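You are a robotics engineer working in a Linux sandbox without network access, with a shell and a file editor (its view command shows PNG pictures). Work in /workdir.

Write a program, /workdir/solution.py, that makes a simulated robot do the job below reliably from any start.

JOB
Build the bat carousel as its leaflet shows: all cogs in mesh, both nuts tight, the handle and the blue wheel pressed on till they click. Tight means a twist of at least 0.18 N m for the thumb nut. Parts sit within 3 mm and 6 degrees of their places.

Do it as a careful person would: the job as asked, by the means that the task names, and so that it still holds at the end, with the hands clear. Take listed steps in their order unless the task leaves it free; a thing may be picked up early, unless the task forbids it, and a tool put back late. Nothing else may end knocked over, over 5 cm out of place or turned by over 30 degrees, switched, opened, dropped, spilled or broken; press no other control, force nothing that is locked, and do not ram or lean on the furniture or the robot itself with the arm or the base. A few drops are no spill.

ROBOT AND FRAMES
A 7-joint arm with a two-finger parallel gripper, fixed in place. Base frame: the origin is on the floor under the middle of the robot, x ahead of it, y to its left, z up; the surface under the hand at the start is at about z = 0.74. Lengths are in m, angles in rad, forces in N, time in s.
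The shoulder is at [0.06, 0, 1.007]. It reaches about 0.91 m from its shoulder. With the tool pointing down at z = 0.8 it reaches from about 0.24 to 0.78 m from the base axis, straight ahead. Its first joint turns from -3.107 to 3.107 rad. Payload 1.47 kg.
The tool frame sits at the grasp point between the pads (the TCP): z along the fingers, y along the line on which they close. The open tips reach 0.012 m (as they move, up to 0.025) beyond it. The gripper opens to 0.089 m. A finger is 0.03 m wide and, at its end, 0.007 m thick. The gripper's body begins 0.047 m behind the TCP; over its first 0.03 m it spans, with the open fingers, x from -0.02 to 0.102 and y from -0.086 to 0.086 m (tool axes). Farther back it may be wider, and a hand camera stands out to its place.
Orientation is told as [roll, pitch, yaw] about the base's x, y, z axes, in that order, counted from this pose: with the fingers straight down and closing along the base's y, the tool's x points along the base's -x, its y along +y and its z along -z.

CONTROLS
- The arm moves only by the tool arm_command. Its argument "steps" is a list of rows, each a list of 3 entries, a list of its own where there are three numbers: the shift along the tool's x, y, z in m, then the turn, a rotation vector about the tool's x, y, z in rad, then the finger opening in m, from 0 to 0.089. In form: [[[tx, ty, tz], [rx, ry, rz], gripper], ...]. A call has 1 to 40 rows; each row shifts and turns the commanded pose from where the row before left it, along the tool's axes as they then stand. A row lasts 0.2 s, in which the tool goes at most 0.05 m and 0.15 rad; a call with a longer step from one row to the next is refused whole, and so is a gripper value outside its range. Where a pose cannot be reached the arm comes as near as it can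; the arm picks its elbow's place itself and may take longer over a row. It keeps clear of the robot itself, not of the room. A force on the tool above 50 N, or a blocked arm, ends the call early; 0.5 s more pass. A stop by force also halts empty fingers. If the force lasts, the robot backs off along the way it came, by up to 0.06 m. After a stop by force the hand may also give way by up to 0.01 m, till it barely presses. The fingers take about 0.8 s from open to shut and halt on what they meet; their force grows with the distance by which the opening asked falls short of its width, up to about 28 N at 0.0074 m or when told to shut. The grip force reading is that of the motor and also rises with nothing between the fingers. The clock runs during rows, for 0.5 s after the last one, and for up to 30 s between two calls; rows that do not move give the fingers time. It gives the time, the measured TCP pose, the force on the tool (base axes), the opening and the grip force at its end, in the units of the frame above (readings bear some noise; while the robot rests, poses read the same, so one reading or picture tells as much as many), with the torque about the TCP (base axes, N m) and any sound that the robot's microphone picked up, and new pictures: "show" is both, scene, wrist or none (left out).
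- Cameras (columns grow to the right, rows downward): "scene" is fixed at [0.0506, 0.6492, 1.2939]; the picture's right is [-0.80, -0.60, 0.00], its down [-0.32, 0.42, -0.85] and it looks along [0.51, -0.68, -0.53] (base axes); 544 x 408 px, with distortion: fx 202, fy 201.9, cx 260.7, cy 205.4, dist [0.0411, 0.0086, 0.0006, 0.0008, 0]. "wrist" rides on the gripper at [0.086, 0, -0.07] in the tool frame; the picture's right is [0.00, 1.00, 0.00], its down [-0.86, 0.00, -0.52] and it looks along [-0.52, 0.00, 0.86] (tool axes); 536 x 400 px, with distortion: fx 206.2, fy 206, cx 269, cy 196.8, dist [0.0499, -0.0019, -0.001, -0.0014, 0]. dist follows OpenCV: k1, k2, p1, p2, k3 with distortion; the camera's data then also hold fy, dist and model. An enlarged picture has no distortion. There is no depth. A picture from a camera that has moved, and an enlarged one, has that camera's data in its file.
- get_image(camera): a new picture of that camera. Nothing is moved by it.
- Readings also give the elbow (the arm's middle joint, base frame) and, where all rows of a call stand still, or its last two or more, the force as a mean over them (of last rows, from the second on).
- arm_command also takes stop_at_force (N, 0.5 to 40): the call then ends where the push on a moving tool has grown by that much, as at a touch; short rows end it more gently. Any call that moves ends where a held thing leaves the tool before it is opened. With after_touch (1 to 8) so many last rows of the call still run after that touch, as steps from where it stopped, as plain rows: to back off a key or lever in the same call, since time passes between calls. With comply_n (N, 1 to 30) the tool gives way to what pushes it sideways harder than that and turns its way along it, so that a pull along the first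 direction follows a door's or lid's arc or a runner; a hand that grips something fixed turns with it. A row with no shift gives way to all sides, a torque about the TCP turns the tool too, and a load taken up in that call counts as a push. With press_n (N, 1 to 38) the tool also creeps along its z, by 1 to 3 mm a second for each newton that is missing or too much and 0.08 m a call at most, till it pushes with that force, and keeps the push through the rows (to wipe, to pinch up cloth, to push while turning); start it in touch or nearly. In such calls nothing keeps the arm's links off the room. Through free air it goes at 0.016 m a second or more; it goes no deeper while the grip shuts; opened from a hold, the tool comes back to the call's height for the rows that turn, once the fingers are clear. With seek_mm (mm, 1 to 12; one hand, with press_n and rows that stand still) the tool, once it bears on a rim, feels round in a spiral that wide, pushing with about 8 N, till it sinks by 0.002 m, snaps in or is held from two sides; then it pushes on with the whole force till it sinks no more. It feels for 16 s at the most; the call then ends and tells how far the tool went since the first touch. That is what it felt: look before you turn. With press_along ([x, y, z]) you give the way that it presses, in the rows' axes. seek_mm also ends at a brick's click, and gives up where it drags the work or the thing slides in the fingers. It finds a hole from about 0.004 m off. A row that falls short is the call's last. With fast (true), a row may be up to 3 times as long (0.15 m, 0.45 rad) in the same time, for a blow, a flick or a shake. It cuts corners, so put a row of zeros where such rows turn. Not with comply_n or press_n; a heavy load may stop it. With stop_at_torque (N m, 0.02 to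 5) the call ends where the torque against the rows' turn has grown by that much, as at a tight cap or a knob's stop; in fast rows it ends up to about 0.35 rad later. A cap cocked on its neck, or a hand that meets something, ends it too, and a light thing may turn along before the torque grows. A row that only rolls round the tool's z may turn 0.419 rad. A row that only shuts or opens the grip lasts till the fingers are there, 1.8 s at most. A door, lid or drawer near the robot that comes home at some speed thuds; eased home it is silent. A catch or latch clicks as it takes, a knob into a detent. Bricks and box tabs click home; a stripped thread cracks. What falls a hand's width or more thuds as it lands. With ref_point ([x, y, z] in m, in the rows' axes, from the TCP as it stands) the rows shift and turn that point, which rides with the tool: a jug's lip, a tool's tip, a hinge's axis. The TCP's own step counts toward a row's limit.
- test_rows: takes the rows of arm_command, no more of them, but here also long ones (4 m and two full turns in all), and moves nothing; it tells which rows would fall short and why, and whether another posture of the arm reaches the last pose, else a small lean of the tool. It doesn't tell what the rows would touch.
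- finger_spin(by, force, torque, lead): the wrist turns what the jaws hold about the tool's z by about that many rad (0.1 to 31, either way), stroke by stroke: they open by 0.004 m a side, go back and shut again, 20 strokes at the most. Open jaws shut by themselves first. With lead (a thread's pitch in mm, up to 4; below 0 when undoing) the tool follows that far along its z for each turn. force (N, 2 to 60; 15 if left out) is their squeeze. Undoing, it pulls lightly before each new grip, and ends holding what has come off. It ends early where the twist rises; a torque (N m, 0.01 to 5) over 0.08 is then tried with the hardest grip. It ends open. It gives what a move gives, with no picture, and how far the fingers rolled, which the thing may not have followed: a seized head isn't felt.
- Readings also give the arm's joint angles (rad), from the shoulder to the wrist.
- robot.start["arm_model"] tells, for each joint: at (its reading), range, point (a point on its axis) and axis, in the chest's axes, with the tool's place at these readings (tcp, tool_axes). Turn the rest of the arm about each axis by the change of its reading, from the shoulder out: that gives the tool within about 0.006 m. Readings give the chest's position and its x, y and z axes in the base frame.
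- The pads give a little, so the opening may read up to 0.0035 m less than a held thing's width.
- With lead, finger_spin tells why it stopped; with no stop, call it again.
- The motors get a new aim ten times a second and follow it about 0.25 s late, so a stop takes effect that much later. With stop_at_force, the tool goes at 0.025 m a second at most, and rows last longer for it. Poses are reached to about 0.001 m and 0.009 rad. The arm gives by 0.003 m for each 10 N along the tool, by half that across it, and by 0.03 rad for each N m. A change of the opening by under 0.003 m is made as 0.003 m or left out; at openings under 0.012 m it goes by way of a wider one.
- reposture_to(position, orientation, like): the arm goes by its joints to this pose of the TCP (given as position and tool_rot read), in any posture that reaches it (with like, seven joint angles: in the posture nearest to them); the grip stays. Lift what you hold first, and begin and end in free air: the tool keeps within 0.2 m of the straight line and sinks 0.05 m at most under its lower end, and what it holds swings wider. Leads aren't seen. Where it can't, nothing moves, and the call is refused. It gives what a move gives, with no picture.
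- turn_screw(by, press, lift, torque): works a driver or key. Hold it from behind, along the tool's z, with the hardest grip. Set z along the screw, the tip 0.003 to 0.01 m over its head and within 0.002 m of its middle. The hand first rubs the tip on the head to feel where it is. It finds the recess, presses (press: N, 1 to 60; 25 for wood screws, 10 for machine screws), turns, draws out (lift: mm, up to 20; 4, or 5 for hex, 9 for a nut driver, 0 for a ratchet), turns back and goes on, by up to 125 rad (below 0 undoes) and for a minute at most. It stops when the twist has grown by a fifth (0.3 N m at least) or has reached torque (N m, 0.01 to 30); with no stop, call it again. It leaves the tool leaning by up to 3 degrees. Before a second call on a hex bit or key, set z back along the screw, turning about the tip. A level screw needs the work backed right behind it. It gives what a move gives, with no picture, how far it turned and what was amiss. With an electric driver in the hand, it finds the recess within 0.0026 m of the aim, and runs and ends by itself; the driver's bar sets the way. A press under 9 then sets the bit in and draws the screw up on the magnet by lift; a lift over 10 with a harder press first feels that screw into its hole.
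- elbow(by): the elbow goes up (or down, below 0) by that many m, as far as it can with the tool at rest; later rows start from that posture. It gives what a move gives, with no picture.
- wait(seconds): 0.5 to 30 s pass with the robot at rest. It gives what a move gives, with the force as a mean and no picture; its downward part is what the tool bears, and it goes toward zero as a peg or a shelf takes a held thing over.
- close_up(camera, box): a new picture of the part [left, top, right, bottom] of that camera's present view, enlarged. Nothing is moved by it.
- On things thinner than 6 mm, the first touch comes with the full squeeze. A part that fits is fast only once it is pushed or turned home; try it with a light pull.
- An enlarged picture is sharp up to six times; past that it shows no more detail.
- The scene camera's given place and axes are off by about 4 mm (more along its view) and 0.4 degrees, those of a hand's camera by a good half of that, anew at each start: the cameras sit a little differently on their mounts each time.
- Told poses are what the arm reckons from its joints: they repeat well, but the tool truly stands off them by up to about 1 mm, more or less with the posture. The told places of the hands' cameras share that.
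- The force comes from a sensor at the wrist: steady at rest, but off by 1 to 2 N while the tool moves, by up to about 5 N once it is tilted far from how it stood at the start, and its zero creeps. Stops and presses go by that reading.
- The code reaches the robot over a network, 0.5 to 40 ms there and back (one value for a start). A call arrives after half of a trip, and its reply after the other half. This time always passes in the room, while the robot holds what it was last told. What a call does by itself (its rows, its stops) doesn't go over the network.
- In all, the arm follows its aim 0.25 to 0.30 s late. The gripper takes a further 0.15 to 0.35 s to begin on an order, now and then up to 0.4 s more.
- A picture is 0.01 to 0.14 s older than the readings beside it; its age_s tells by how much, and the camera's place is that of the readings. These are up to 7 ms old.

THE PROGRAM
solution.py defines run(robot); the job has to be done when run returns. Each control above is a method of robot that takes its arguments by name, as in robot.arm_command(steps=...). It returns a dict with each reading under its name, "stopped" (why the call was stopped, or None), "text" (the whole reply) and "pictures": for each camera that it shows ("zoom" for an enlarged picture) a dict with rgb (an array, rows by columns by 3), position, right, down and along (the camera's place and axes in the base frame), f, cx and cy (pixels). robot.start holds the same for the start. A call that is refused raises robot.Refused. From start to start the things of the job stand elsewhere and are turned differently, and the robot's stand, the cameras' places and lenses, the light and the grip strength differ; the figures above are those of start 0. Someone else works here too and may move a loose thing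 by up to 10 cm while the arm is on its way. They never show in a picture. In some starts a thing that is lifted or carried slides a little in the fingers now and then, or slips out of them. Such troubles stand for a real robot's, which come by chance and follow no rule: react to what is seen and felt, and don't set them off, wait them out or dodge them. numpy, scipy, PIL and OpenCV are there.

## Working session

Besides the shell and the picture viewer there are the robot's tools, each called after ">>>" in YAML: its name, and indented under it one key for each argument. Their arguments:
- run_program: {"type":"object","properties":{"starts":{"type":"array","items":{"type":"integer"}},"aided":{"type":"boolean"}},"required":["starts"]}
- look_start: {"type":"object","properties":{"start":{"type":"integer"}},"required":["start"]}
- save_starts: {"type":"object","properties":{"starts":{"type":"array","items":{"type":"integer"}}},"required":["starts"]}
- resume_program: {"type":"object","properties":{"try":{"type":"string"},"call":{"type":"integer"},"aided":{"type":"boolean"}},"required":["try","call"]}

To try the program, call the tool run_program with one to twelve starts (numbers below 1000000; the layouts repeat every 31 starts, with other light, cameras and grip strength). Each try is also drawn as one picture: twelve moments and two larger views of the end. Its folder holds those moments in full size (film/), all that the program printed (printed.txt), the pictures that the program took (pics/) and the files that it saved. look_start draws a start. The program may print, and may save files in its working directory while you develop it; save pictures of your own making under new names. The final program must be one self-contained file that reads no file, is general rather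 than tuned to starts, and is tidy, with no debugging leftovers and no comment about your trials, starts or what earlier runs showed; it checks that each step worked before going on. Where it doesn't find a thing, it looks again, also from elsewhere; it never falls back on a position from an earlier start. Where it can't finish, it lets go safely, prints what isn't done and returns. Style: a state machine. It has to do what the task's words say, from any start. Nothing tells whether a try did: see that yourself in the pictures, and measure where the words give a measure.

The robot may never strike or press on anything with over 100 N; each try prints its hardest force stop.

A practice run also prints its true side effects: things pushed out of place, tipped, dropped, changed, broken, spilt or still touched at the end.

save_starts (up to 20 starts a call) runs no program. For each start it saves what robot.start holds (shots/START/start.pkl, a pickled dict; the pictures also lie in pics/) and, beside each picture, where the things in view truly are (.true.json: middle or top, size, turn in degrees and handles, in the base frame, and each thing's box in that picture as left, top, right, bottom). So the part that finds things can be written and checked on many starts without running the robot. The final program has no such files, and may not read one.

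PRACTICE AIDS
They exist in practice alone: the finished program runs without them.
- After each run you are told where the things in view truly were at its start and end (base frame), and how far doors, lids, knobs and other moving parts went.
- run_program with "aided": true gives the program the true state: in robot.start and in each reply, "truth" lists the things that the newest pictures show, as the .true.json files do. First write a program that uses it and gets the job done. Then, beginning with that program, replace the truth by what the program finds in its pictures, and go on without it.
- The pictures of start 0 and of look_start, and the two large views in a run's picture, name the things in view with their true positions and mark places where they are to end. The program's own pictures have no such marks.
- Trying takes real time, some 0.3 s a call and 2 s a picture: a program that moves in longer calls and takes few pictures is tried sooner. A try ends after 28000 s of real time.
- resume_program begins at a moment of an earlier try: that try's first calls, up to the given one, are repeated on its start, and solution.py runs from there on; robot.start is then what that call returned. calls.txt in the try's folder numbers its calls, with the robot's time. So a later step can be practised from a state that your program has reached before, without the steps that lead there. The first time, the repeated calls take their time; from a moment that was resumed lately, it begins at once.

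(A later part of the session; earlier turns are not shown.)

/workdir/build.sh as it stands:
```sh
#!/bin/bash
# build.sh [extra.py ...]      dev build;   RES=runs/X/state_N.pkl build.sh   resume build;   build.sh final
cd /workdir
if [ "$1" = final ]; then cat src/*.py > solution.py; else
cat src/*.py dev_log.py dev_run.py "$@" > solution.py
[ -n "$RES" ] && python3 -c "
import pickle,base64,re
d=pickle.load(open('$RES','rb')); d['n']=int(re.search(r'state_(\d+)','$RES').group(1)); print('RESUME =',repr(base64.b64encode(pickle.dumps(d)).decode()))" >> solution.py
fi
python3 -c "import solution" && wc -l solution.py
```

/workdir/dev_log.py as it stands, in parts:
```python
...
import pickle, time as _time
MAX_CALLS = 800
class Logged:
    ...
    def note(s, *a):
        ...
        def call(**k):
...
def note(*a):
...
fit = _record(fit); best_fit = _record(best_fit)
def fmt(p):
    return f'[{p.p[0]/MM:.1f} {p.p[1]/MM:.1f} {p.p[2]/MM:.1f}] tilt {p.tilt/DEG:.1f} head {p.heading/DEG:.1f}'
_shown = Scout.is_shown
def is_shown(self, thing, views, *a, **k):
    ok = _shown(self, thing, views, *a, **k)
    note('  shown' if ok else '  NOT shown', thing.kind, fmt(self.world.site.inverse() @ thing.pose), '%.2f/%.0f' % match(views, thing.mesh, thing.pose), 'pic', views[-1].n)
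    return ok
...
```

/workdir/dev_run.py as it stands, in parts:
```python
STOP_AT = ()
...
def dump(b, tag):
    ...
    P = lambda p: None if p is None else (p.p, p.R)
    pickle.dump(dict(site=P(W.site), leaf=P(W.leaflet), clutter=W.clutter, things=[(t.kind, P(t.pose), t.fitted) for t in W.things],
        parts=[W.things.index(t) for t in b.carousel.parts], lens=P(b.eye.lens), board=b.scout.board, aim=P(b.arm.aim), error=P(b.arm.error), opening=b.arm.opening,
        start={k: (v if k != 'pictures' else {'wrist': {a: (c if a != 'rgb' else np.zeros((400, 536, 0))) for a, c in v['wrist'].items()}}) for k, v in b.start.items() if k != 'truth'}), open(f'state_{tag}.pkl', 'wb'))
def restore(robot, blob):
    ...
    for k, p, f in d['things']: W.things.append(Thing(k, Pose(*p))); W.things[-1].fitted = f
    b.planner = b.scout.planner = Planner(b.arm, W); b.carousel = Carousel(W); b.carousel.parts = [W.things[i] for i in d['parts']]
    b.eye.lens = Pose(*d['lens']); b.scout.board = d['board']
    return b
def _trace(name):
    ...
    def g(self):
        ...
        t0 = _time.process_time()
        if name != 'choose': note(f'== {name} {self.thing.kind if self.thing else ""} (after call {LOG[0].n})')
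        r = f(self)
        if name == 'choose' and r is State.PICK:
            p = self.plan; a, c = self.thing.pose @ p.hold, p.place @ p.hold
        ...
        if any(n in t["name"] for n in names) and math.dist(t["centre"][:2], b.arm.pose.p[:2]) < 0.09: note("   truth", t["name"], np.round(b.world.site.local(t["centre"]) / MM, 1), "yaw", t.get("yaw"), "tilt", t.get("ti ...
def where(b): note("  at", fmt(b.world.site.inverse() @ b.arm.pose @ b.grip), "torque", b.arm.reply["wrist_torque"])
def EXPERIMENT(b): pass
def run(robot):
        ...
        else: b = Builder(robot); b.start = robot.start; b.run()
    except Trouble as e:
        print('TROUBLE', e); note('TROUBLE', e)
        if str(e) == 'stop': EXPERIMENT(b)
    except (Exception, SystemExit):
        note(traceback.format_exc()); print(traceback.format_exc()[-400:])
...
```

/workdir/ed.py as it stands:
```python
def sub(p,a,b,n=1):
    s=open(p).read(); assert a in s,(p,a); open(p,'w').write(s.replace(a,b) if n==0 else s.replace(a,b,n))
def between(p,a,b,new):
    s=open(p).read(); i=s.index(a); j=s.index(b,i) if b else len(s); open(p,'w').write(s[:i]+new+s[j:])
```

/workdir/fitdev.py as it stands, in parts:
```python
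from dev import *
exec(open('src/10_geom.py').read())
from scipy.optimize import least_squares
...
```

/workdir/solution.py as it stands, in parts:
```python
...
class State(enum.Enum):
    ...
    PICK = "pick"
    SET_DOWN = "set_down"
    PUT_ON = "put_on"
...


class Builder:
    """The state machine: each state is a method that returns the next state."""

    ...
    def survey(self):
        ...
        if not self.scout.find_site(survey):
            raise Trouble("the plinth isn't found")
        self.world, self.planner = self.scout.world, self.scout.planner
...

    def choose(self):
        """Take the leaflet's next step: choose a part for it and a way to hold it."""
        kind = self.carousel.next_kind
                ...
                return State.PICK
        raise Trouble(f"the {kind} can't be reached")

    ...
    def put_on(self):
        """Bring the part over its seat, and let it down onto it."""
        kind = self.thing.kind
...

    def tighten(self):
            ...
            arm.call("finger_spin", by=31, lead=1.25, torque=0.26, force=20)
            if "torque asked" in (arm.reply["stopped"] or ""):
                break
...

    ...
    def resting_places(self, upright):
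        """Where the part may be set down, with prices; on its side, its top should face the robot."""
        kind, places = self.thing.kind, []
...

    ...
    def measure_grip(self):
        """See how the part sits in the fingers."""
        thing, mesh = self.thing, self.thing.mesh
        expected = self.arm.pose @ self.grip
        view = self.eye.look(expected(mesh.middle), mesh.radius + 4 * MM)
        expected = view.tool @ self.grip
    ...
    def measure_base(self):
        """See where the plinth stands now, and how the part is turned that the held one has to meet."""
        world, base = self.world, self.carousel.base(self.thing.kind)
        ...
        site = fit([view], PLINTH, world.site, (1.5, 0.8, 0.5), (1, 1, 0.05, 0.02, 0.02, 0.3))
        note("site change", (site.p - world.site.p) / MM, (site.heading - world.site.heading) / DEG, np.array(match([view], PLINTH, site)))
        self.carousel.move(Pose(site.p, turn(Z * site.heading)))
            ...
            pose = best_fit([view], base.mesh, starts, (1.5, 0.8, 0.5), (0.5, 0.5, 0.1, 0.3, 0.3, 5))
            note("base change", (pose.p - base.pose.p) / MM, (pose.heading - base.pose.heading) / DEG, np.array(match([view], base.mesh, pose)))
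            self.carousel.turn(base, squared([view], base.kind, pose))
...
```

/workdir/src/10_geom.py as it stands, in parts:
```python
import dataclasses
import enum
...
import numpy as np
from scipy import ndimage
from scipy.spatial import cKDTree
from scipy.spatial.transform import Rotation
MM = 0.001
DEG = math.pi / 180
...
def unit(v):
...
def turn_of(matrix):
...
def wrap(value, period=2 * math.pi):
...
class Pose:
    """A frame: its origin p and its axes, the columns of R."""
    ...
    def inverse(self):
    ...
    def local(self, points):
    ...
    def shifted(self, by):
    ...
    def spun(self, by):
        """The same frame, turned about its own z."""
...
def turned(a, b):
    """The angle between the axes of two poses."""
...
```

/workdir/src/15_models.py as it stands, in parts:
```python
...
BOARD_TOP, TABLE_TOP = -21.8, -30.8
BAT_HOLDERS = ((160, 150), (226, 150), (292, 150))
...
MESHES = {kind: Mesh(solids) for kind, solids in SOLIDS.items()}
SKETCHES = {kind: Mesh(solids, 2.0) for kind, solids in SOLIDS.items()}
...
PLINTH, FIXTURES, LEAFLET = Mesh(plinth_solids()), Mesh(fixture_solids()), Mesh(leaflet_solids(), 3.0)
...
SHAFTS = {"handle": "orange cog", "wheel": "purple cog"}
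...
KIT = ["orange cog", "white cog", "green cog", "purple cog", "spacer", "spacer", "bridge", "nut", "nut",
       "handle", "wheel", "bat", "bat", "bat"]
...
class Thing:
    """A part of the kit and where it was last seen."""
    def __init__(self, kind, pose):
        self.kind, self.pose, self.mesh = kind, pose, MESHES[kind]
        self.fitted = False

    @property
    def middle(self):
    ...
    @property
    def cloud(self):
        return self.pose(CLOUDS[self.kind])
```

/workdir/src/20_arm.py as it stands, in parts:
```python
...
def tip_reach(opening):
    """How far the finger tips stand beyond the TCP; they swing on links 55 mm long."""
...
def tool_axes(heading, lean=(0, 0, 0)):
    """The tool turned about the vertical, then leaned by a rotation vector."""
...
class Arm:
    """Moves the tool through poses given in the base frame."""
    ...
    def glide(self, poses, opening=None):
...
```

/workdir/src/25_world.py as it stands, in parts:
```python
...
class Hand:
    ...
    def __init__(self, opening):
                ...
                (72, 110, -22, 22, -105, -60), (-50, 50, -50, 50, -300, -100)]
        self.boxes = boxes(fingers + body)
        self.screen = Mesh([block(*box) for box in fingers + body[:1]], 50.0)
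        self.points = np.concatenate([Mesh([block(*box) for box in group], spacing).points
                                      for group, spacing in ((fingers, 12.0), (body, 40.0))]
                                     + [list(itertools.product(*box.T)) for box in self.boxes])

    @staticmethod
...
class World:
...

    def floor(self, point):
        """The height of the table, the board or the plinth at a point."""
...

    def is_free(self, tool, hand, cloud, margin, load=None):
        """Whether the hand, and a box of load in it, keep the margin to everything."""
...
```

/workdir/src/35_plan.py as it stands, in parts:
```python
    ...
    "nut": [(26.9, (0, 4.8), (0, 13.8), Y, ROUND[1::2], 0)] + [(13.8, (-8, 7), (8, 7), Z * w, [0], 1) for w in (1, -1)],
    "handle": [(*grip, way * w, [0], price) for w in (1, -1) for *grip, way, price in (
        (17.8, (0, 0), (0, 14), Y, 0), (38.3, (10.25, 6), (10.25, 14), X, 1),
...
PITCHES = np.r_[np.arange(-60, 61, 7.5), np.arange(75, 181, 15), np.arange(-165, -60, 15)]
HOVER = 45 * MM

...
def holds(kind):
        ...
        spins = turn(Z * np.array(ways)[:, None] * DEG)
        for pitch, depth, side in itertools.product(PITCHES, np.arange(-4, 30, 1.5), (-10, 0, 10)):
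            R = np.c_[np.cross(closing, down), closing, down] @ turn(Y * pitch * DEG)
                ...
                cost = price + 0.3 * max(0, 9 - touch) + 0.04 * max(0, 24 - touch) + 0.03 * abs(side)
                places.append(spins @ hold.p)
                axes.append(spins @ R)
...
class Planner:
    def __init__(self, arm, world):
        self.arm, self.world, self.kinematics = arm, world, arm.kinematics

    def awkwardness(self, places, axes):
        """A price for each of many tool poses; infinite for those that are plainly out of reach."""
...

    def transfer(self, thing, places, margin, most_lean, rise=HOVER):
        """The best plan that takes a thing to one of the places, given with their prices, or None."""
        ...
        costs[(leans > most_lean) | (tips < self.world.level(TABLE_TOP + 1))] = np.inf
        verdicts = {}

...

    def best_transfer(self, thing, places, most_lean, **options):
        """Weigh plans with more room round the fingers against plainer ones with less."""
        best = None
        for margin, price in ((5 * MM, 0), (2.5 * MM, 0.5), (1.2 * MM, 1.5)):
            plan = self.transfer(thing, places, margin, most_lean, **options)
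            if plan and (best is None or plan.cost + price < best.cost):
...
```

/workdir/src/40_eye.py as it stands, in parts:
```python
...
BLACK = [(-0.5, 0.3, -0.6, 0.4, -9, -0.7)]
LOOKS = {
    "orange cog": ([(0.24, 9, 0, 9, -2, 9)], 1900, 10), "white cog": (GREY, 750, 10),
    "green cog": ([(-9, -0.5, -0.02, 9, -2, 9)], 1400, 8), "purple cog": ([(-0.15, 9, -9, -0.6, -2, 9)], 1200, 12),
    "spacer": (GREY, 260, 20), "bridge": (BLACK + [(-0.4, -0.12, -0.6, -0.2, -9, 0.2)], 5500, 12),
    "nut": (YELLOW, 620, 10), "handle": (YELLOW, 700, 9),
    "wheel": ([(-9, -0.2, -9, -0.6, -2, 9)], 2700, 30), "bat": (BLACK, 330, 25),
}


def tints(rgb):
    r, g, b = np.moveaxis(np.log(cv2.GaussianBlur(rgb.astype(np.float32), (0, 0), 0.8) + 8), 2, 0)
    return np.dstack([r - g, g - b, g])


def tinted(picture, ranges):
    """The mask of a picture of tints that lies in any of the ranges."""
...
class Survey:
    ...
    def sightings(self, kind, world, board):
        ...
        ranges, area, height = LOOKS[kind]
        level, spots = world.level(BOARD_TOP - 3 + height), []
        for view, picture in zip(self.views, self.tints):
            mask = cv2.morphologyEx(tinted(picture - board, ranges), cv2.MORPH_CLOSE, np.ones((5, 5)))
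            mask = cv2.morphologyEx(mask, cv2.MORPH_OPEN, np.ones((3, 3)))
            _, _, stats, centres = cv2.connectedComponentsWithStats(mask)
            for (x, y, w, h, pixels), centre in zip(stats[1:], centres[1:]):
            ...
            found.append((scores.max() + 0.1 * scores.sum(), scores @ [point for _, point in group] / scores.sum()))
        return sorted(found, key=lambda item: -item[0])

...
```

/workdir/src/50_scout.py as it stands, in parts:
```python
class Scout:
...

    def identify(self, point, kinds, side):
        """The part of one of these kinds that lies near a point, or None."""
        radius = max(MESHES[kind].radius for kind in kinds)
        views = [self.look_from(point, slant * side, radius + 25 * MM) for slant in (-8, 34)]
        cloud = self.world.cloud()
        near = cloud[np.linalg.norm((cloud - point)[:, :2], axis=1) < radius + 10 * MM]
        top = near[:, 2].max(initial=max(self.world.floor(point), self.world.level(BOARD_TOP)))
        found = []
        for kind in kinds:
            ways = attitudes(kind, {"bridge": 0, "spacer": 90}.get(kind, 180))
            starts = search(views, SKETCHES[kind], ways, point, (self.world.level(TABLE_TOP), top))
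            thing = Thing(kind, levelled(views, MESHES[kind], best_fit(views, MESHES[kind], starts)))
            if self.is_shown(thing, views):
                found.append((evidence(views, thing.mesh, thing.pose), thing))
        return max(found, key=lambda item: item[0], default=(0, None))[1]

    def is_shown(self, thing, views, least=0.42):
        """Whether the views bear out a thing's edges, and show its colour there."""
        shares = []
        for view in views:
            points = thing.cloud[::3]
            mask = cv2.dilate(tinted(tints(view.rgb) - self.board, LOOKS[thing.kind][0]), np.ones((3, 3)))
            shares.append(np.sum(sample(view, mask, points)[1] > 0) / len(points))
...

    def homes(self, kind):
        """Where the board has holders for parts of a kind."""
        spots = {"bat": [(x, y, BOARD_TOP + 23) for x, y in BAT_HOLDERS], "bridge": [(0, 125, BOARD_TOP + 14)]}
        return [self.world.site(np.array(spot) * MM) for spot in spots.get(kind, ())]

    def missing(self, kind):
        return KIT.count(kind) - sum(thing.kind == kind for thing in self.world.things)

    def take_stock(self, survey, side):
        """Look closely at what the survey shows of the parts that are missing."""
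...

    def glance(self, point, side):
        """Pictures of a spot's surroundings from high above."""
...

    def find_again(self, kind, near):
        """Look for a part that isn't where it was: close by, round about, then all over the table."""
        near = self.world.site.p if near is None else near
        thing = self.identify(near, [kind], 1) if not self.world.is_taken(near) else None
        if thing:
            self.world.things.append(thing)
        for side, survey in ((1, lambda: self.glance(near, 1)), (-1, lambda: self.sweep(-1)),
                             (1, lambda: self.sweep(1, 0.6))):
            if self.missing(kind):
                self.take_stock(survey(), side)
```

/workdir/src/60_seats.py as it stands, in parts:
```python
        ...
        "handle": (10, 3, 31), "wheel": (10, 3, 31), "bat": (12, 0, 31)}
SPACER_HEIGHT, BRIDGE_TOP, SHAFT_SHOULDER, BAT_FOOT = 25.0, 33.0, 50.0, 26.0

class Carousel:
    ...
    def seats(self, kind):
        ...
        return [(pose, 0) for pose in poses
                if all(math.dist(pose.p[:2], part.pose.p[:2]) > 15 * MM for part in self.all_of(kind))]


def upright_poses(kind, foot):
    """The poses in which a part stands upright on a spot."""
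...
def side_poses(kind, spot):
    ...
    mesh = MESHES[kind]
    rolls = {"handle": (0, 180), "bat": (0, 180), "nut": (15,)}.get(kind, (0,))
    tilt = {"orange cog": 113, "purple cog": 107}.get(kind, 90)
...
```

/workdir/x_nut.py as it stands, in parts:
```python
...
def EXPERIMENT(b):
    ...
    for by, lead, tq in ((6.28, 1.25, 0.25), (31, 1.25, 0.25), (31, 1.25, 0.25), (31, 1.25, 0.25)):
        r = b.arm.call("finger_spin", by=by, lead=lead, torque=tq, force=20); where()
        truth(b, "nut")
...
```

View /workdir/v/a.png

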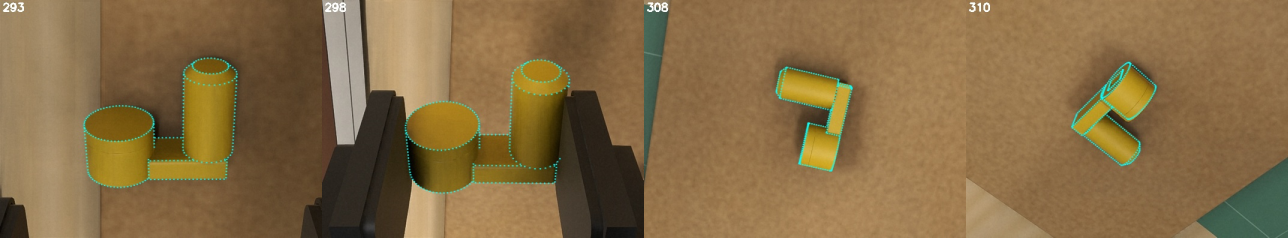

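```bash
cd /workdir && python3 - <<'EOF'
from ed import *
# ---- world
between('src/25_world.py','    def floor(self','    def cloud','''    def floor(self, points):
        """The height of the table, the board or the plinth at points."""
        p = self.site.local(points)[..., None, :2]
        under = np.all((p > self.SLABS[:, 0, :2]) & (p < self.SLABS[:, 1, :2]), -1)
        return self.site.p[2] + np.where(under, self.SLABS[:, 1, 2], TABLE_TOP * MM).max(-1)

''')
sub('src/25_world.py','''    def is_free(self''','''    def can_rest(self, thing):
        """Whether a thing could lie like that: borne by something, and not sunk into it."""
        cloud = thing.cloud
        height = cloud[:, 2] - self.floor(cloud)
        borne = height.min() < 3 * MM or cKDTree(self.cloud()).query(cloud)[0].min() < 3 * MM
        apart = all(math.dist(thing.middle, other.middle) > 8 * MM for other in self.things)
        return borne and apart and np.mean(height < -3 * MM) < 0.06

    def is_free(self''')
sub('src/25_world.py','''        self.boxes = boxes(fingers + body)
''','''        self.boxes = boxes(fingers + body)
        self.corners = np.concatenate([list(itertools.product(*box.T)) for box in self.boxes])
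        self.hull = self.corners[ConvexHull(self.corners).vertices]
''')
sub('src/25_world.py','''
                                     + [list(itertools.product(*box.T)) for box in self.boxes])''',''' + [self.corners])''')
sub('src/10_geom.py','import cKDTree','import ConvexHull, cKDTree')
sub('src/10_geom.py','from scipy import ndimage\n','')
sub('src/10_geom.py','import dataclasses','import collections\nimport dataclasses')
# ---- planner
between('src/35_plan.py','    "handle": [(*grip','    "wheel"','''    "handle": [(width, start, end, way * w, spins, price) for w in (1, -1) for width, start, end, way, spins, price in (
        (17.8, (0, 0), (0, 14), Y, [0], 0), (38.3, (10.25, 6), (10.25, 14), X, [-7, 0, 7], 1),
        (13.9, (-8, 7), (8, 7), Z, [0], 1), (29.8, (18.5, 15), (27.5, 15), Z, [0], 1.5))],
''')
sub('src/35_plan.py','itertools.product(PITCHES, np.arange(-4, 30, 1.5), (-10, 0, 10))','itertools.product(PITCHES, DEPTHS, SIDES)')
sub('src/35_plan.py','HOVER = 45 * MM','''DEPTHS, SIDES = np.r_[np.arange(-4, 14, 1.2), np.arange(14, 30, 2)], (-10, -5, 0, 5, 10)
HOVER = 45 * MM''')
sub('src/35_plan.py','places.append(spins @ hold.p)','places.append(line.mean(0) + spins @ (hold.p - line.mean(0)))')
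sub('src/35_plan.py','''self.arm, self.world, self.kinematics = arm, world, arm.kinematics
''','''self.arm, self.world, self.kinematics = arm, world, arm.kinematics
        self.barred = []                # tool poses at which taking a part has failed
''')
between('src/35_plan.py','    def transfer(self','        verdicts = {}','''    def stances(self, kind, poses):
        """For each hold, the hand's least lean on the part in any of the poses; infinite where it meets the floor."""
        offsets, axes, widths, _ = holds(kind)
        around = np.array([(x, y, 0) for x in (-20, 20) for y in (-20, 20)]) * MM
        grounds = [np.r_[pose.R[2], pose.p[2] - self.world.floor(pose.p + around).min()] for pose in poses]
        leans = np.full(len(widths), np.inf)
        for *up, height in np.unique(np.round(grounds, 4), axis=0):
            ups, lowest = up @ axes, offsets @ up + height
            for width in np.unique(widths):
                lowest[widths == width] += (ups[widths == width] @ Hand.at(width).hull.T).min(1)
            leans = np.minimum(leans, np.where(lowest > MM, np.arccos(np.clip(-ups[:, 2], -1, 1)) / DEG, np.inf))
        return leans

    def transfer(self, thing, places, margin, most_lean, rise=HOVER):
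        """The best plan that takes a thing to one of the places, given with their prices, or None."""
        offsets, axes, widths, costs = holds(thing.kind)
        cloud = self.world.cloud(without=thing)
        places_p = np.array([place.p for place, _ in places])
        places_R = np.array([place.R for place, _ in places])
        prices = np.array([price for _, price in places])
        leans = self.stances(thing.kind, [place for place, _ in places])
        tools_p, tools_R = thing.pose(offsets), thing.pose.R @ axes
        costs = costs + self.awkwardness(tools_p, tools_R) + 0.02 * leans + 0.0004 * leans ** 2
        costs[(leans > most_lean) | np.isinf(self.stances(thing.kind, [thing.pose]))] = np.inf
        for tool in self.barred:
            costs += 2.0 * ((np.linalg.norm(tools_p - tool.p, axis=1) < 0.02) & (np.sum(tools_R * tool.R, (1, 2)) > 2.8))
''')
sub('src/35_plan.py','''        best = None
        for margin, price in''','''        best = None
        for margin, price in''')
sub('src/35_plan.py','''            plan = self.transfer(thing, places, margin, most_lean, **options)''','''            plan = places and self.transfer(thing, places, margin, most_lean, **options)''')
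sub('src/60_seats.py','{"handle": (0, 180),','{"handle": (-6.5, 186.5),')
# ---- survey sightings
sub('src/40_eye.py','''        level, spots = world.level(BOARD_TOP - 3 + height), []
''','''        level, spots = world.level(BOARD_TOP - 3 + height), []
        known = [thing.pose(thing.mesh.corners) for thing in world.things if LOOKS[thing.kind][0][0] == ranges[0]]
''')
sub('src/40_eye.py','''            mask = cv2.morphologyEx(mask, cv2.MORPH_OPEN, np.ones((3, 3)))
''','''            for corners in known:
                outline = cv2.convexHull(view.project(corners).clip(-1e4, 1e4).astype(np.int32))
                cv2.polylines(cv2.fillConvexPoly(mask, outline, 0), [outline], True, 0, 9)
            mask = cv2.morphologyEx(mask, cv2.MORPH_OPEN, np.ones((3, 3)))
''')
sub('src/40_eye.py','''        return sorted(found, key=lambda item: -item[0])''','''        return [point for _, point in sorted(found, key=lambda item: -item[0] * (0.2 if world.is_taken(item[1]) else 1))]''')
# ---- scout
between('src/50_scout.py','    def identify(','    def is_shown','''    def identify(self, point, kinds, side):
        """Look closely at a spot, and note the part of one of these kinds that lies there."""
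        radius = max(MESHES[kind].radius for kind in kinds)
        views = [self.look_from(point, slant * side, radius + 25 * MM) for slant in (-8, 34)]
        cloud = self.world.cloud()
        near = cloud[np.linalg.norm((cloud - point)[:, :2], axis=1) < radius + 10 * MM]
        floor = max(self.world.floor(point), self.world.level(BOARD_TOP))
        for top in sorted({floor, near[:, 2].max(initial=floor)}):
            found = []
            for kind in kinds:
                ways = attitudes(kind, {"bridge": 0, "spacer": 90}.get(kind, 180))
                starts = search(views, SKETCHES[kind], ways, point, (self.world.level(TABLE_TOP), top))
                starts += [home for home in self.homes(kind) if math.dist(home.p[:2], point[:2]) < 0.025]
                found += [Thing(kind, fit(views, MESHES[kind], start)) for start in starts]
            found = sorted(filter(self.world.can_rest, found), key=lambda t: -evidence(views, t.mesh, t.pose))
            for thing in found[:3]:
                thing.pose = squared(views, thing.kind, levelled(views, thing.mesh, thing.pose))
                if self.is_shown(thing, views):
                    self.world.things.append(thing)
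                    return

''')
between('src/50_scout.py','    def homes(','    def missing','''    def homes(self, kind):
        """The poses in which the board's holders carry parts of a kind."""
        spots = {"bat": [(x, y, BOARD_TOP) for x, y in BAT_HOLDERS], "bridge": [(0, 125, BOARD_TOP + 10)]}
        return [self.world.site @ Pose(np.array(spot) * MM) for spot in spots.get(kind, ())]

''')
between('src/50_scout.py','    def take_stock(','    def glance','''    def take_stock(self, survey, side, kinds=LOOKS):
        """Look closely at what the survey shows of the parts that are missing."""
        for kind in kinds:
            homes = [home(MESHES[kind].middle) for home in self.homes(kind)]
            tried = []
            while self.missing(kind) and len(tried) < 7:
                points = [point for point in homes if not self.world.is_taken(point)]
                points += survey.sightings(kind, self.world, self.board)
                points = [point for point in points if all(math.dist(point, other) > 0.015 for other in tried)]
                if not points:
                    break
                tried.append(points[0])
                self.identify(points[0], [k for k in LOOKS if LOOKS[k][0] is LOOKS[kind][0] and self.missing(k)], side)

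''')
between('src/50_scout.py','    def find_again(',None,'''    def find_again(self, kind, near):
        """Look for a part that isn't where it was: round about that spot, then all over the table."""
        wanted = self.missing(kind)
        if near is not None:
            self.take_stock(self.glance(near, 1), 1, [kind], 2)
            if self.missing(kind) == wanted:
                self.identify(near, [kind], 1)
        for side, reach in ((-1, 0.52), (1, 0.6)):
            if self.missing(kind) == wanted:
                self.take_stock(self.sweep(side, reach), side, [kind])
        if self.missing(kind) == wanted:
            raise Trouble(f"the {kind} isn't found")
''')
sub('src/50_scout.py','def take_stock(self, survey, side, kinds=LOOKS):','def take_stock(self, survey, side, kinds, most_looks=7):')
sub('src/50_scout.py','len(tried) < 7','len(tried) < most_looks')
sub('src/50_scout.py','''                points = [point for point in homes if not self.world.is_taken(point)]
''','''                points = [point for point in homes if not self.world.is_taken(point) and not self.knows_board]
''')
sub('src/50_scout.py',' and not self.knows_board]',']')
between('src/40_eye.py','LOOKS = {','def tints','''LOOKS = {
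    "bridge": (BLACK + [(-0.4, -0.12, -0.6, -0.2, -9, 0.2)], 5500, 12),
    "wheel": ([(-9, -0.2, -9, -0.6, -2, 9)], 2700, 30),
    "bat": (BLACK, 330, 25),
    "orange cog": ([(0.24, 9, 0, 9, -2, 9)], 1900, 10),
    "purple cog": ([(-0.15, 9, -9, -0.6, -2, 9)], 1200, 12),
    "green cog": ([(-9, -0.5, -0.02, 9, -2, 9)], 1400, 8),
    "handle": (YELLOW, 700, 9),
    "nut": (YELLOW, 620, 10),
    "white cog": (GREY, 750, 10),
    "spacer": (GREY, 260, 20),
}


''')
sub('src/60_seats.py','''def upright_poses(''','''    def seat_of(self, thing):
        """The seat that a loose part is already on, or None."""
        upright = thing.pose.tilt < 5 * DEG or thing.kind == "spacer" and thing.pose.tilt > 175 * DEG
        for seat, _ in self.seats(thing.kind):
            x, y, z = (thing.middle - seat(thing.mesh.middle)) / MM
            if upright and math.hypot(x, y) < 3 and -3 < z < FITS[thing.kind][1] + 2.5:
                return seat
        return None


def upright_poses(''')
sub('src/60_seats.py','''self.all_of(kind))]


    def seat_of''','''self.all_of(kind))]

    def seat_of''')
EOF
cat > src/70_job.py <<'EOF'


# ---------------------------------------------------------------- handling a part

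class Handler:
    """Takes a part, carries it and lets it down, and keeps track of how it sits in the fingers."""

    def __init__(self, scout):
        self.scout, self.arm, self.eye, self.world = scout, scout.arm, scout.eye, scout.world
        self.thing = None               # the part that is held
        self.grip = None                # its pose in the tool frame
        self.width = 0.0                # its width between the pads

    def is_holding(self):
        return self.thing is not None and max(self.width - 5 * MM, 1.2 * MM) < self.arm.gap < self.width + 3 * MM

    def approach(self, tool):
        """Come in along the fingers, gently. Tells whether the hand got there."""
        arm = self.arm
        arm.glide(arm.line(tool.shifted(-tool.axis * 0.03), 0.02))
        arm.follow(arm.line(tool, 3 * MM) + [tool] * 2, stop_at_force=5)
        return math.dist(arm.pose.p, tool.p) < 2.5 * MM

    def withdraw(self):
        """Draw the hand back along its fingers."""
        aim = self.arm.aim
        self.arm.glide([aim.shifted(-aim.axis * back * MM) for back in (4, 12, 26, 45)])

    def take(self, thing, plan):
        """Close the fingers on a part and lift it."""
        arm = self.arm
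        self.thing, self.width = thing, plan.width
        self.grip = arm.pose.inverse() @ thing.pose
        self.grip.p[1] -= (self.grip @ plan.hold).p[1]
        arm.set_opening(max(0, plan.width - 12 * MM))
        if not self.is_holding():
            self.release()
            raise Trouble(f"the fingers missed the {thing.kind}")
        if not arm.follow([arm.aim.shifted(Z * rise * MM) for rise in (2, 5, 10, 15)], stop_at_force=12):
            if self.is_holding():
                self.release()
            raise Trouble(f"the {thing.kind} didn't come up")
        arm.glide([arm.aim.shifted(Z * rise * MM) for rise in (15, 35)])
        self.measure()

    def measure(self):
        """See how the part sits in the fingers.

        One picture doesn't tell depth, so a part either sits as deep as before or has slid straight down.
        """
        thing, mesh = self.thing, self.thing.mesh
        thing.pose = self.arm.pose @ self.grip
        if not self.is_holding():
            raise Trouble(f"the {thing.kind} has slipped out")
        view = self.eye.look(thing.middle, mesh.radius + 6 * MM)
        tool, before = view.tool, view.tool @ self.grip
        across = tool.R[:, 1]
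        down = unit(across * across[2] - Z)
        pads = Pose(tool((0, 0, tip_reach(self.width) - 8 * MM)), np.c_[np.cross(across, down), across, down])
        starts = [pads @ Pose(Z * slide * MM, turn(Y * pivot * DEG)) @ pads.inverse() @ before
                  for slide in (0, 3, 6, 9) for pivot in (-20, -10, 0, 10, 20)]
        slid = best_fit([view], mesh, starts, (2, 1, 0.5), (0.15, 0.5, 5, 2, 8, 5), pads.R)
        kept = fit([view], mesh, before, (2, 1, 0.5), (1, 0.5, 0.1, 2, 4, 5), tool.R)
        is_kept = (math.dist(kept(mesh.middle), before(mesh.middle)) < 1.2 * MM
                   and evidence([view], mesh, kept) > 0.75 * evidence([view], mesh, slid))
        thing.pose = kept if is_kept else slid
        note("grip", "kept" if is_kept else "SLID", tool.R.T @ (thing.middle - before(mesh.middle)) / MM, tool.R.T @ turn_of(thing.pose.R @ before.R.T) / DEG)
        if not self.scout.is_shown(thing, [view], 0.33):
            raise Trouble(f"the {thing.kind} isn't seen in the fingers")
        self.grip = tool.inverse() @ thing.pose

    def tool_at(self, place, above=0.0):
        """The tool's pose with the part so far above a place."""
        return place.shifted(Z * above) @ self.grip.inverse()

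    def carry(self, place, above):
        corners = self.grip(self.thing.mesh.corners)
        load = np.array([corners.min(0), corners.max(0)])
        self.scout.travel(self.tool_at(place, above), held=self.thing, load=load)

    def lower(self, level, force):
        """Let the part down, a little past a level, till it bears on something. Returns the height left."""
        goal = self.arm.aim.shifted(Z * (level - 1.5 * MM - (self.arm.aim @ self.grip).p[2]))
        self.arm.follow(self.arm.line(goal, 1.25 * MM) + [goal], stop_at_force=force)
        self.thing.pose = self.arm.pose @ self.grip
        if not self.is_holding():
            raise Trouble(f"the {self.thing.kind} has slipped out")
        note("   left", (self.thing.pose.p[2] - level) / MM)
        return self.thing.pose.p[2] - level

    def slide_on(self, level):
        """Let the part down onto its pin or into its hole; where it bears on a rim, feel for the way in."""
        left = self.lower(level, 4)
        while left > 2 * MM:
            self.arm.press(8, seek_mm=3)
            before, left = left, self.lower(level, 4)
            if left > max(before - 1.5 * MM, 2 * MM):
                return False
        return True

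    def release(self):
        self.thing.pose, self.thing = self.arm.pose @ self.grip, None
        self.arm.set_opening(max(self.width, self.arm.gap) + 6 * MM)
        self.withdraw()


# ---------------------------------------------------------------- the job

MOST_TRIES = 9                          # for each step of the leaflet
THREAD_LEAD = 1.25
TIGHT = (0.26, 0.21)                    # twists to ask for, at first and if the fingers slip at that
PUSHES = (20, 30, 38)


class State(enum.Enum):
    SURVEY = "survey"
    CHOOSE = "choose"
    PICK = "pick"
    SET_DOWN = "set_down"
    PUT_ON = "put_on"
    CHECK = "check"
    TIGHTEN = "tighten"
    PRESS = "press"
    TICK_OFF = "tick_off"
    FIND = "find"
    RECOVER = "recover"
    INSPECT = "inspect"
    GIVE_UP = "give_up"
    DONE = "done"


class Builder:
    """The state machine: each state is a method that returns the next state."""

    def __init__(self, robot):
        self.arm = Arm(robot)
        self.scout = Scout(self.arm)
        self.world = self.planner = self.carousel = self.handler = None
        self.thing = self.plan = None   # the part being worked on, and how
        self.direct = False             # whether the plan ends on the part's seat
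        self.tries = collections.Counter()

    @property
    def step(self):
        return len(self.carousel.parts) if self.carousel else -1

    def run(self, state=State.SURVEY):
        while state is not State.DONE:
            try:
                state = getattr(self, state.value)()
            except (Trouble, self.arm.robot.Refused) as trouble:
                print(f"{state.value}: {trouble}")
                state = State.DONE if state is State.GIVE_UP else State.RECOVER
            if state in (State.CHOOSE, State.RECOVER):
                self.tries[self.step] += 1
                if self.tries[self.step] > MOST_TRIES:
                    state = State.GIVE_UP

    # -- states

    def survey(self):
        side = -1 if self.tries[self.step] % 2 else 1
        survey = self.scout.sweep(side)
        if not self.scout.find_site(survey):
            raise Trouble("the plinth isn't found")
        self.world, self.planner = self.scout.world, self.scout.planner
        self.carousel, self.handler = Carousel(self.world), Handler(self.scout)
        self.scout.take_stock(survey, side, LOOKS)
        return State.CHOOSE

    def choose(self):
        """Take the leaflet's next step: choose a part for it and a way to hold it."""
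        kind, self.thing = self.carousel.next_kind, None
        if kind is None:
            return State.INSPECT
        loose = [thing for thing in self.world.things if thing.kind == kind and thing not in self.carousel.parts]
        if not loose:
            return State.FIND
        for self.thing in loose:
            if self.carousel.seat_of(self.thing):
                return self.securing_state()
        depth, rest, most_lean = FITS[kind]
        seats = [(seat.shifted(Z * rest * MM), price) for seat, price in self.carousel.seats(kind)]
        loose.sort(key=lambda thing: math.dist(thing.middle, seats[0][0].p))
        ways = (("seat", most_lean), ("upright", 55), ("seat", 61), ("side", 55))
        for (goal, lean), self.thing in itertools.product(ways, loose):
            self.direct = goal == "seat"
            places = seats if self.direct else self.resting_places(goal == "upright")
            self.plan = self.planner.best_transfer(self.thing, places, lean, (depth - rest + 30) * MM)
            if self.plan:
                return State.PICK
        raise Trouble(f"the {kind} can't be reached")

    def pick(self):
        thing, plan = self.thing, self.plan
        tool = thing.pose @ plan.hold
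        self.planner.barred.append(tool)
        self.scout.travel(tool.shifted(-tool.axis * HOVER), plan.opening)
        if not self.scout.refit(thing, [thing.pose], (2, 2, 0.1, 0.5, 0.5, 4)):
            return State.FIND
        if not self.handler.approach(thing.pose @ plan.hold):
            self.handler.withdraw()
            raise Trouble(f"the fingers met something on their way to the {thing.kind}")
        self.handler.take(thing, plan)
        self.planner.barred.pop()
        return State.PUT_ON if self.direct else State.SET_DOWN

    def set_down(self):
        """Put the part down on a free spot, to take it anew."""
        place = self.plan.place
        self.handler.carry(place, 22 * MM)
        self.handler.lower(place.p[2] - 4 * MM, 2)
        self.handler.release()
        self.thing.pose.p[2] = place.p[2]
        is_there = self.scout.refit(self.thing, [self.thing.pose], (2, 2, 0.1, 3, 3, 6))
        return State.CHOOSE if is_there and turned(self.thing.pose, place) < 10 * DEG else State.FIND

    def put_on(self):
        """Bring the part over its seat, and let it down onto it."""
        handler, arm, kind = self.handler, self.arm, self.thing.kind
        slide, rest = (FITS[kind][0] - FITS[kind][1]) * MM, FITS[kind][1] * MM
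        place = self.plan.place
        for _ in range(6):
            handler.carry(place, slide + 28 * MM)
            handler.measure()
            self.measure_base(place)
            held = self.thing.pose
            place = min((seat.shifted(Z * rest) for seat, _ in self.carousel.seats(kind)),
                        key=lambda pose: turned(pose, held) + 100 * math.dist(pose.p[:2], held.p[:2]))
            if not self.planner.suits(handler.tool_at(place), [handler.width], self.world.cloud(self.thing), 0, slide):
                raise Trouble(f"the {kind} sits badly in the fingers")
            arm.glide(arm.line(handler.tool_at(place, slide + 8 * MM), 0.02))
            arm.follow(arm.line(handler.tool_at(place, slide + 3 * MM), 0.02))
            if kind in STOP_AT:
                raise Trouble("stop")
            if handler.slide_on(place.p[2]):
                handler.release()
                return State.CHECK
            arm.follow(arm.line(Pose(np.r_[arm.aim.p[:2], handler.tool_at(place, slide + 8 * MM).p[2]], arm.aim.R), 0.01))
            if kind == "wheel":         # its square socket is hidden, and may lie in any of three ways
                handler.grip = handler.grip.spun(120 * DEG)
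        raise Trouble(f"the {kind} doesn't go onto its seat")

    def check(self):
        """See whether the part has stayed on its seat."""
        if not self.scout.refit(self.thing, [self.thing.pose], (0.5, 0.5, 2, 1, 1, 6)):
            return State.FIND
        return self.securing_state() if self.carousel.seat_of(self.thing) else State.FIND

    def tighten(self):
        """Spin the nut down its stud till the twist is well over what makes it tight."""
        arm, nut = self.arm, self.thing
        seat = self.carousel.seat_of(nut)
        tool = self.overhead(np.r_[seat.p[:2], nut.pose.p[2] + 3.2 * MM], nut.pose.heading + ROUND[1::2] * DEG, 0.027)
        self.scout.travel(tool.shifted(Z * HOVER), 0.039)
        if not self.handler.approach(tool):
            self.handler.withdraw()
            raise Trouble("the fingers don't get round the nut")
        left = (nut.pose.p[2] - seat.p[2] + 2 * MM) / (THREAD_LEAD * MM) * 2 * math.pi
        torque, is_tight = TIGHT[self.tries[self.step] > 3], False
        while left > 0.5 and not is_tight:
            reply = arm.call("finger_spin", by=min(left, 31), lead=THREAD_LEAD, torque=torque, force=20)
            is_tight = "torque asked" in (reply["stopped"] or "")
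            left = 0 if reply["stopped"] else left - max(abs(reply["fingers rolled"]), 3)
        arm.opening = arm.gap
        self.handler.withdraw()
        starts = [Pose(seat.p + Z * up * MM).spun(a * DEG) for up in (0, 3, 6) for a in (0, 10, 20)]
        if not self.scout.refit(nut, starts, (0.5, 0.5, 2, 1, 1, 6)):
            return State.FIND
        return State.TICK_OFF if is_tight and nut.pose.p[2] < seat.p[2] + 2 * MM else State.CHOOSE

    def press(self):
        """Push the part home on its shaft with the shut finger tips, till it clicks."""
        arm, thing = self.arm, self.thing
        top = thing.pose(np.array(PUSH_POINTS[thing.kind]) * MM)
        headings = thing.pose.heading + (np.array([90, 270]) if thing.kind == "handle" else ROUND) * DEG
        tool = self.overhead(top, headings, 0)
        self.scout.travel(tool.shifted(Z * HOVER), 0)
        arm.set_opening(0)
        self.handler.approach(tool.shifted(-Z * 3 * MM))
        for force in PUSHES:
            note("   tip z", (arm.pose.p[2] - tip_reach(0) - self.world.site.p[2]) / MM)
            arm.press(force, [arm.aim] * 6)
            if "click" in arm.reply["text"]:
                thing.is_home = True
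                break
        note("   tip z", (arm.pose.p[2] - tip_reach(0) - self.world.site.p[2]) / MM)
        self.handler.withdraw()
        if not self.scout.refit(thing, [thing.pose, thing.pose.shifted(-Z * 3 * MM)], (0.5, 0.5, 2, 1, 1, 6)):
            return State.FIND
        return State.TICK_OFF if thing.is_home else State.CHOOSE

    def tick_off(self):
        self.carousel.parts.append(self.thing)
        return State.CHOOSE

    def find(self):
        """Look for the part that is needed next."""
        near, thing, self.thing = None, self.thing, None
        if thing:
            self.world.things.remove(thing)
            near = np.r_[thing.middle[:2], min(thing.middle[2], self.world.floor(thing.middle) + 0.02)]
        self.scout.find_again(self.carousel.next_kind, near)
        return State.CHOOSE

    def recover(self):
        """After trouble: put down what is held, get the hand clear, and look again."""
        if self.world is None:
            return State.SURVEY
        self.arm.follow([self.arm.pose] * 3)
        if self.handler.is_holding():
            self.put_aside()
        elif self.handler.thing:
            self.thing.pose, self.handler.thing = self.arm.pose @ self.handler.grip, None
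        self.rise()
        return State.FIND if self.thing else State.CHOOSE

    def inspect(self):
        """See that the bats, which stand loose, are still in their holes; then leave the carousel."""
        wheel = self.carousel.base("bat")
        self.scout.look_from(wheel.middle, 25, 0.06)
        self.rise()
        print("The carousel is built.")
        return State.DONE

    def give_up(self):
        print("Not done:", ", ".join(KIT[max(self.step, 0):]))
        if self.handler and self.handler.is_holding():
            self.put_aside()
        self.rise()
        return State.DONE

    # -- what the states share

    def securing_state(self):
        """What is left to do for a part that is on its seat."""
        if self.thing.kind == "nut":
            return State.TIGHTEN
        return State.PRESS if self.thing.kind in SHAFTS else State.TICK_OFF

    def resting_places(self, upright):
        """Where the part may be set down, with prices; on its side, its top should face the robot."""
        kind, places = self.thing.kind, []
        for rank, spot in enumerate(self.planner.free_spots(self.thing)):
            if not upright:
                outward = unit(spot * [1, 1, 0])
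                places += [(pose, 0.3 * rank + 1 + pose.axis @ outward) for pose in side_poses(kind, spot)]
            elif kind != "bat":
                places += [(pose, 0.3 * rank) for pose in upright_poses(kind, spot)]
        return places

    def overhead(self, point, headings, opening):
        """The easiest free pose with the fingers straight down and their tips at a point."""
        tools = [Pose(point + Z * tip_reach(opening), tool_axes(heading)) for heading in headings]
        tools.sort(key=lambda tool: self.planner.awkwardness(tool.p[None], tool.R[None])[0])
        for tool in tools:
            if self.planner.suits(tool, [opening], self.world.cloud(self.thing), MM, HOVER):
                return tool
        raise Trouble(f"there is no room for the hand over the {self.thing.kind}")

    def measure_base(self, place):
        """See where the plinth stands now, and how the part is turned that the held one has to meet."""
        world, eye, base = self.world, self.scout.eye, self.carousel.base(self.thing.kind)
        view = eye.look(np.r_[place.p[:2], world.site.p[2]], 0.09, world.screens()[:-2])
        site = fit([view], PLINTH, world.site, (1.5, 0.8, 0.5), (1, 1, 0.05, 0.02, 0.02, 0.3))
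        note("site change", (site.p - world.site.p) / MM, (site.heading - world.site.heading) / DEG, np.array(match([view], PLINTH, site)))
        self.carousel.move(Pose(site.p, turn(Z * site.heading)))
        if base:
            view = eye.look(base.middle, base.mesh.radius + 3 * MM, world.screens(base))
            starts = [base.pose.spun(a * DEG) for a in (0, -7, 7, -14, 14)]
            pose = best_fit([view], base.mesh, starts, (1.5, 0.8, 0.5), (0.5, 0.5, 0.1, 0.3, 0.3, 5))
            note("base change", (pose.p - base.pose.p) / MM, (pose.heading - base.pose.heading) / DEG, np.array(match([view], base.mesh, pose)))
            self.carousel.turn(base, squared([view], base.kind, pose) if self.thing.kind in SHAFTS else pose)

    def put_aside(self):
        """Let the held part down on a free spot, as it is; if there is no way there, right below."""
        handler, thing = self.handler, self.handler.thing
        thing.pose = self.arm.pose @ handler.grip
        foot = np.r_[thing.middle[:2], thing.cloud[:, 2].min()]
        for spot in self.planner.free_spots(thing):
            try:
                handler.carry(thing.pose.shifted(spot - foot), 35 * MM)
                break
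            except Trouble:
                continue
        thing.pose = self.arm.pose @ handler.grip
        handler.lower(thing.pose.p[2] - thing.cloud[:, 2].min() + self.world.level(TABLE_TOP - 5), 2)
        handler.release()

    def rise(self):
        """Take the hand up, well clear of everything."""
        aim = self.arm.aim
        height = max(0, (self.world.level(170) if self.world else 1.0) - aim.p[2])
        self.arm.glide(self.arm.line(aim.shifted(Z * height - unit(aim.p * [1, 1, 0]) * 0.1 * height), 0.03))


def run(robot):
    Builder(robot).run()
EOF
python3 - <<'EOF'
from ed import *
sub('src/50_scout.py','''    def homes(''','''    def refit(self, thing, starts, slack):
        """Look at a part from where the hand is, and correct its pose. Tells whether it is there."""
        view = self.eye.look(starts[0](thing.mesh.middle), thing.mesh.radius + 7 * MM, self.world.screens(thing))
        seen = Thing(thing.kind, best_fit([view], thing.mesh, starts, (2, 1, 0.5), slack))
        if not self.is_shown(seen, [view]):
            return False
        thing.pose = seen.pose
        return True

    def homes(''')
sub('src/15_models.py','        self.fitted = False\n','        self.is_home = False            # whether it has clicked onto its shaft\n')
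sub('src/60_seats.py','SPACER_HEIGHT, BRIDGE_TOP','PUSH_POINTS = {"handle": (-1.5, 0, 14), "wheel": (0, 0, 38)}\nSPACER_HEIGHT, BRIDGE_TOP')
sub('src/35_plan.py','def best_transfer(self, thing, places, most_lean, **options):','def best_transfer(self, thing, places, most_lean, rise):')
sub('src/35_plan.py','most_lean, **options)','most_lean, rise)')
sub('src/35_plan.py','most_lean, rise=HOVER):','most_lean, rise):')
# dev
sub('dev_run.py','(t.kind, P(t.pose), t.fitted)','(t.kind, P(t.pose), t in b.carousel.parts)')
sub('dev_run.py','lens=P(b.eye.lens)','lens=P(b.scout.eye.lens)')
sub('dev_run.py','''    b.eye.lens = Pose(*d['lens']);''','''    b.handler = Handler(b.scout); b.scout.eye.lens = Pose(*d['lens']);''')
sub('dev_run.py','b.arm.pose @ b.grip','b.arm.pose @ b.handler.grip')
sub('dev_run.py','''        r = f(self)
''','''        try: r = f(self)
        except Trouble as e:
            note('TROUBLE', e)
            if str(e) == 'stop': EXPERIMENT(self); raise SystemExit('stop')
            raise
''')
sub('dev_run.py','''        if name != 'choose': note(''','''        if name not in ('choose', 'tick_off'): note(''')
sub('dev_run.py','''    except Trouble as e:
        print('TROUBLE', e); note('TROUBLE', e)
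        if str(e) == 'stop': EXPERIMENT(b)
''','')
sub('dev_log.py',"""'pic', views[-1].n)""","""'pic', views[-1].n, true_off(thing))""")
sub('dev_log.py','_shown = Scout.is_shown','''NAMES = {'spacer': 'spacer pillar', 'bridge': 'bridge bar', 'bat': 'flying bat', 'nut': 'thumb nut', 'handle': 'winding handle', 'wheel': 'bat wheel'}
def true_off(thing):
    T = [t for t in LOG[0].last.get('truth') or [] if t['name'] == NAMES.get(thing.kind, thing.kind)]
    if not T: return ''
    t = min(T, key=lambda t: math.dist(t['centre'], thing.middle))
    return f"true {np.round((t['centre'] - thing.middle) / MM).astype(int).tolist()} tilt {t.get('tilt')} yaw {wrap(t.get('yaw', 0) - thing.pose.heading / DEG, 360):.0f}"
_shown = Scout.is_shown''')
sub('st.py','b.carousel = Carousel(W);','b.carousel = Carousel(W); b.handler = Handler(b.scout);')
EOF
python3 - <<'EOF'
from st import *
for f,n in (('runs/019_start0/state_0291.pkl',2),('runs/020_start0/state_0310.pkl',1),('runs/020_start0/state_0328.pkl',1),('runs/015_start0/state_0114.pkl',1),('runs/019_start0/state_0255.pkl',1)):
  b=state(f); W=b.world
  for i in range(n):
    t0=time.time(); b.choose(); p=b.plan; a,c=b.thing.pose@p.hold,p.place@p.hold
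    print(b.thing.kind,b.direct,round(p.width,4),round(p.cost,2),f'lean {180-a.tilt/DEG:.0f}->{180-c.tilt/DEG:.0f}',p.hold([0,0,tip_reach(p.width)])/MM,fmt(W.site.inverse()@p.place),round(time.time()-t0,1), 'x',a.R[:,0],c.R[:,0])
    b.thing.pose=p.place
EOF
grep -n "fingers rolled" runs/018_start0/log.txt | head -2 | cut -c1-100
```

```text
handle False 0.0383 2.5 lean 1->1 [10.93  5.56 10.  ] [-229.8 4.9 -12.7] tilt 90.0 head -173.7 7.6 x [ 0.06 -1.   -0.  ] [-1.  0.  0.]
handle True 0.0383 7.82 lean 45->45 [ 9.56 -5.61  1.51] [-57.1 0.7 54.2] tilt 0.0 head 179.7 0.2 x [ 0.71 -0.01  0.71] [ 0.7  -0.09 -0.71]
handle True 0.0383 7.79 lean 45->45 [ 9.56 -5.61  1.51] [-57.1 0.7 54.2] tilt 0.0 head 179.7 0.2 x [0.71 0.   0.7 ] [ 0.7  -0.09 -0.71]
handle False 0.0139 2.19 lean 7->7 [-5.   5.6  7. ] [-238.6 8.0 -12.7] tilt 90.0 head -143.7 0.5 x [ 0.5  -0.86  0.12] [ 0.5  -0.86  0.11]
orange cog True 0.0099 0.67 lean 12->8 [ 0.96  0.96 25.69] [-57.6 0.0 1.2] tilt 0.0 head 90.0 3.7 x [ 0.56  0.82 -0.11] [0.7  0.7  0.13]
nut True 0.0269 3.35 lean 25->23 [ 7.74 -2.07  2.52] [-105.0 0.0 40.5] tilt 0.0 head -150.5 2.7 x [ 0.89 -0.29  0.35] [-0.24  0.89 -0.38]
54:   #256 finger_spin {by: 6.28, lead: 1.25, torque: 0.25, force: 20} -> [0.5425, 0.0755, 0.839] F 
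57:   #258 finger_spin {by: 31, lead: 1.25, torque: 0.25, force: 20} -> [0.5422, 0.0753, 0.8362] F [
```

```bash
cd /workdir && python3 - <<'EOF'
from st import *
b=state('runs/020_start0/state_0328.pkl'); W=b.world
t=[t for t in W.things if t.kind=='handle'][0]
seats=[(s.shifted(Z*.003),p) for s,p in b.carousel.seats('handle')]
for xy in ((-230,5),(-40,-145),(-200,170)):
  spot=W.site(np.array([*xy,0])*MM); spot[2]=W.floor(spot); out=unit((spot-b.arm.kinematics.shoulder)*[1,1,0]); row=[]
  for pose in side_poses('handle',spot)[:12]:
    t.pose=pose; p=b.planner.best_transfer(t,seats,61,0.037)
    a=math.atan2(np.cross(out,pose.axis)[2],out@pose.axis)/DEG
    row.append(f'{a:.0f}:{p.cost:.1f}/{180-(p.place@p.hold).tilt/DEG:.0f}' if p else f'{a:.0f}:-')
  print(xy,round(math.dist(spot[:2],[.06,0]),2),' '.join(row))
EOF
```

```text
(-230, 5) 0.53 -112:9.4/60 -82:9.4/60 -52:9.5/60 -22:9.5/60 8:9.5/60 38:9.5/60 68:9.5/60 98:9.4/60 128:9.4/60 158:8.6/45 -172:- -142:9.3/60
(-40, -145) 0.34 -92:9.4/60 -62:9.5/60 -32:12.2/60 -2:- 28:- 58:9.5/60 88:9.4/60 118:9.4/60 148:- 178:- -152:11.7/60 -122:9.4/60
(-200, 170) 0.68 -105:9.4/60 -75:9.5/60 -45:- -15:- 15:- 45:- 75:11.8/60 105:9.4/60 135:9.4/60 165:- -165:- -135:9.4/60
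```

```bash
cd /workdir && python3 - <<'EOF'
from ed import *
sub('src/70_job.py','0.3 * rank + 1 + pose.axis @ outward','0.3 * rank + 2 * abs(pose.axis @ outward + 0.3)')
sub('src/70_job.py',"on its side, its top should face the robot.","on its side, it is best taken from left or right.")
sub('dev_log.py','MAX_CALLS = 800','MAX_CALLS = 800')
EOF
cat > x_press.py <<'EOF'
MAX_CALLS = 160
EOF
RES=runs/019_start0/state_0291.pkl ./build.sh x_press.py
```

```text
1987 solution.py
```

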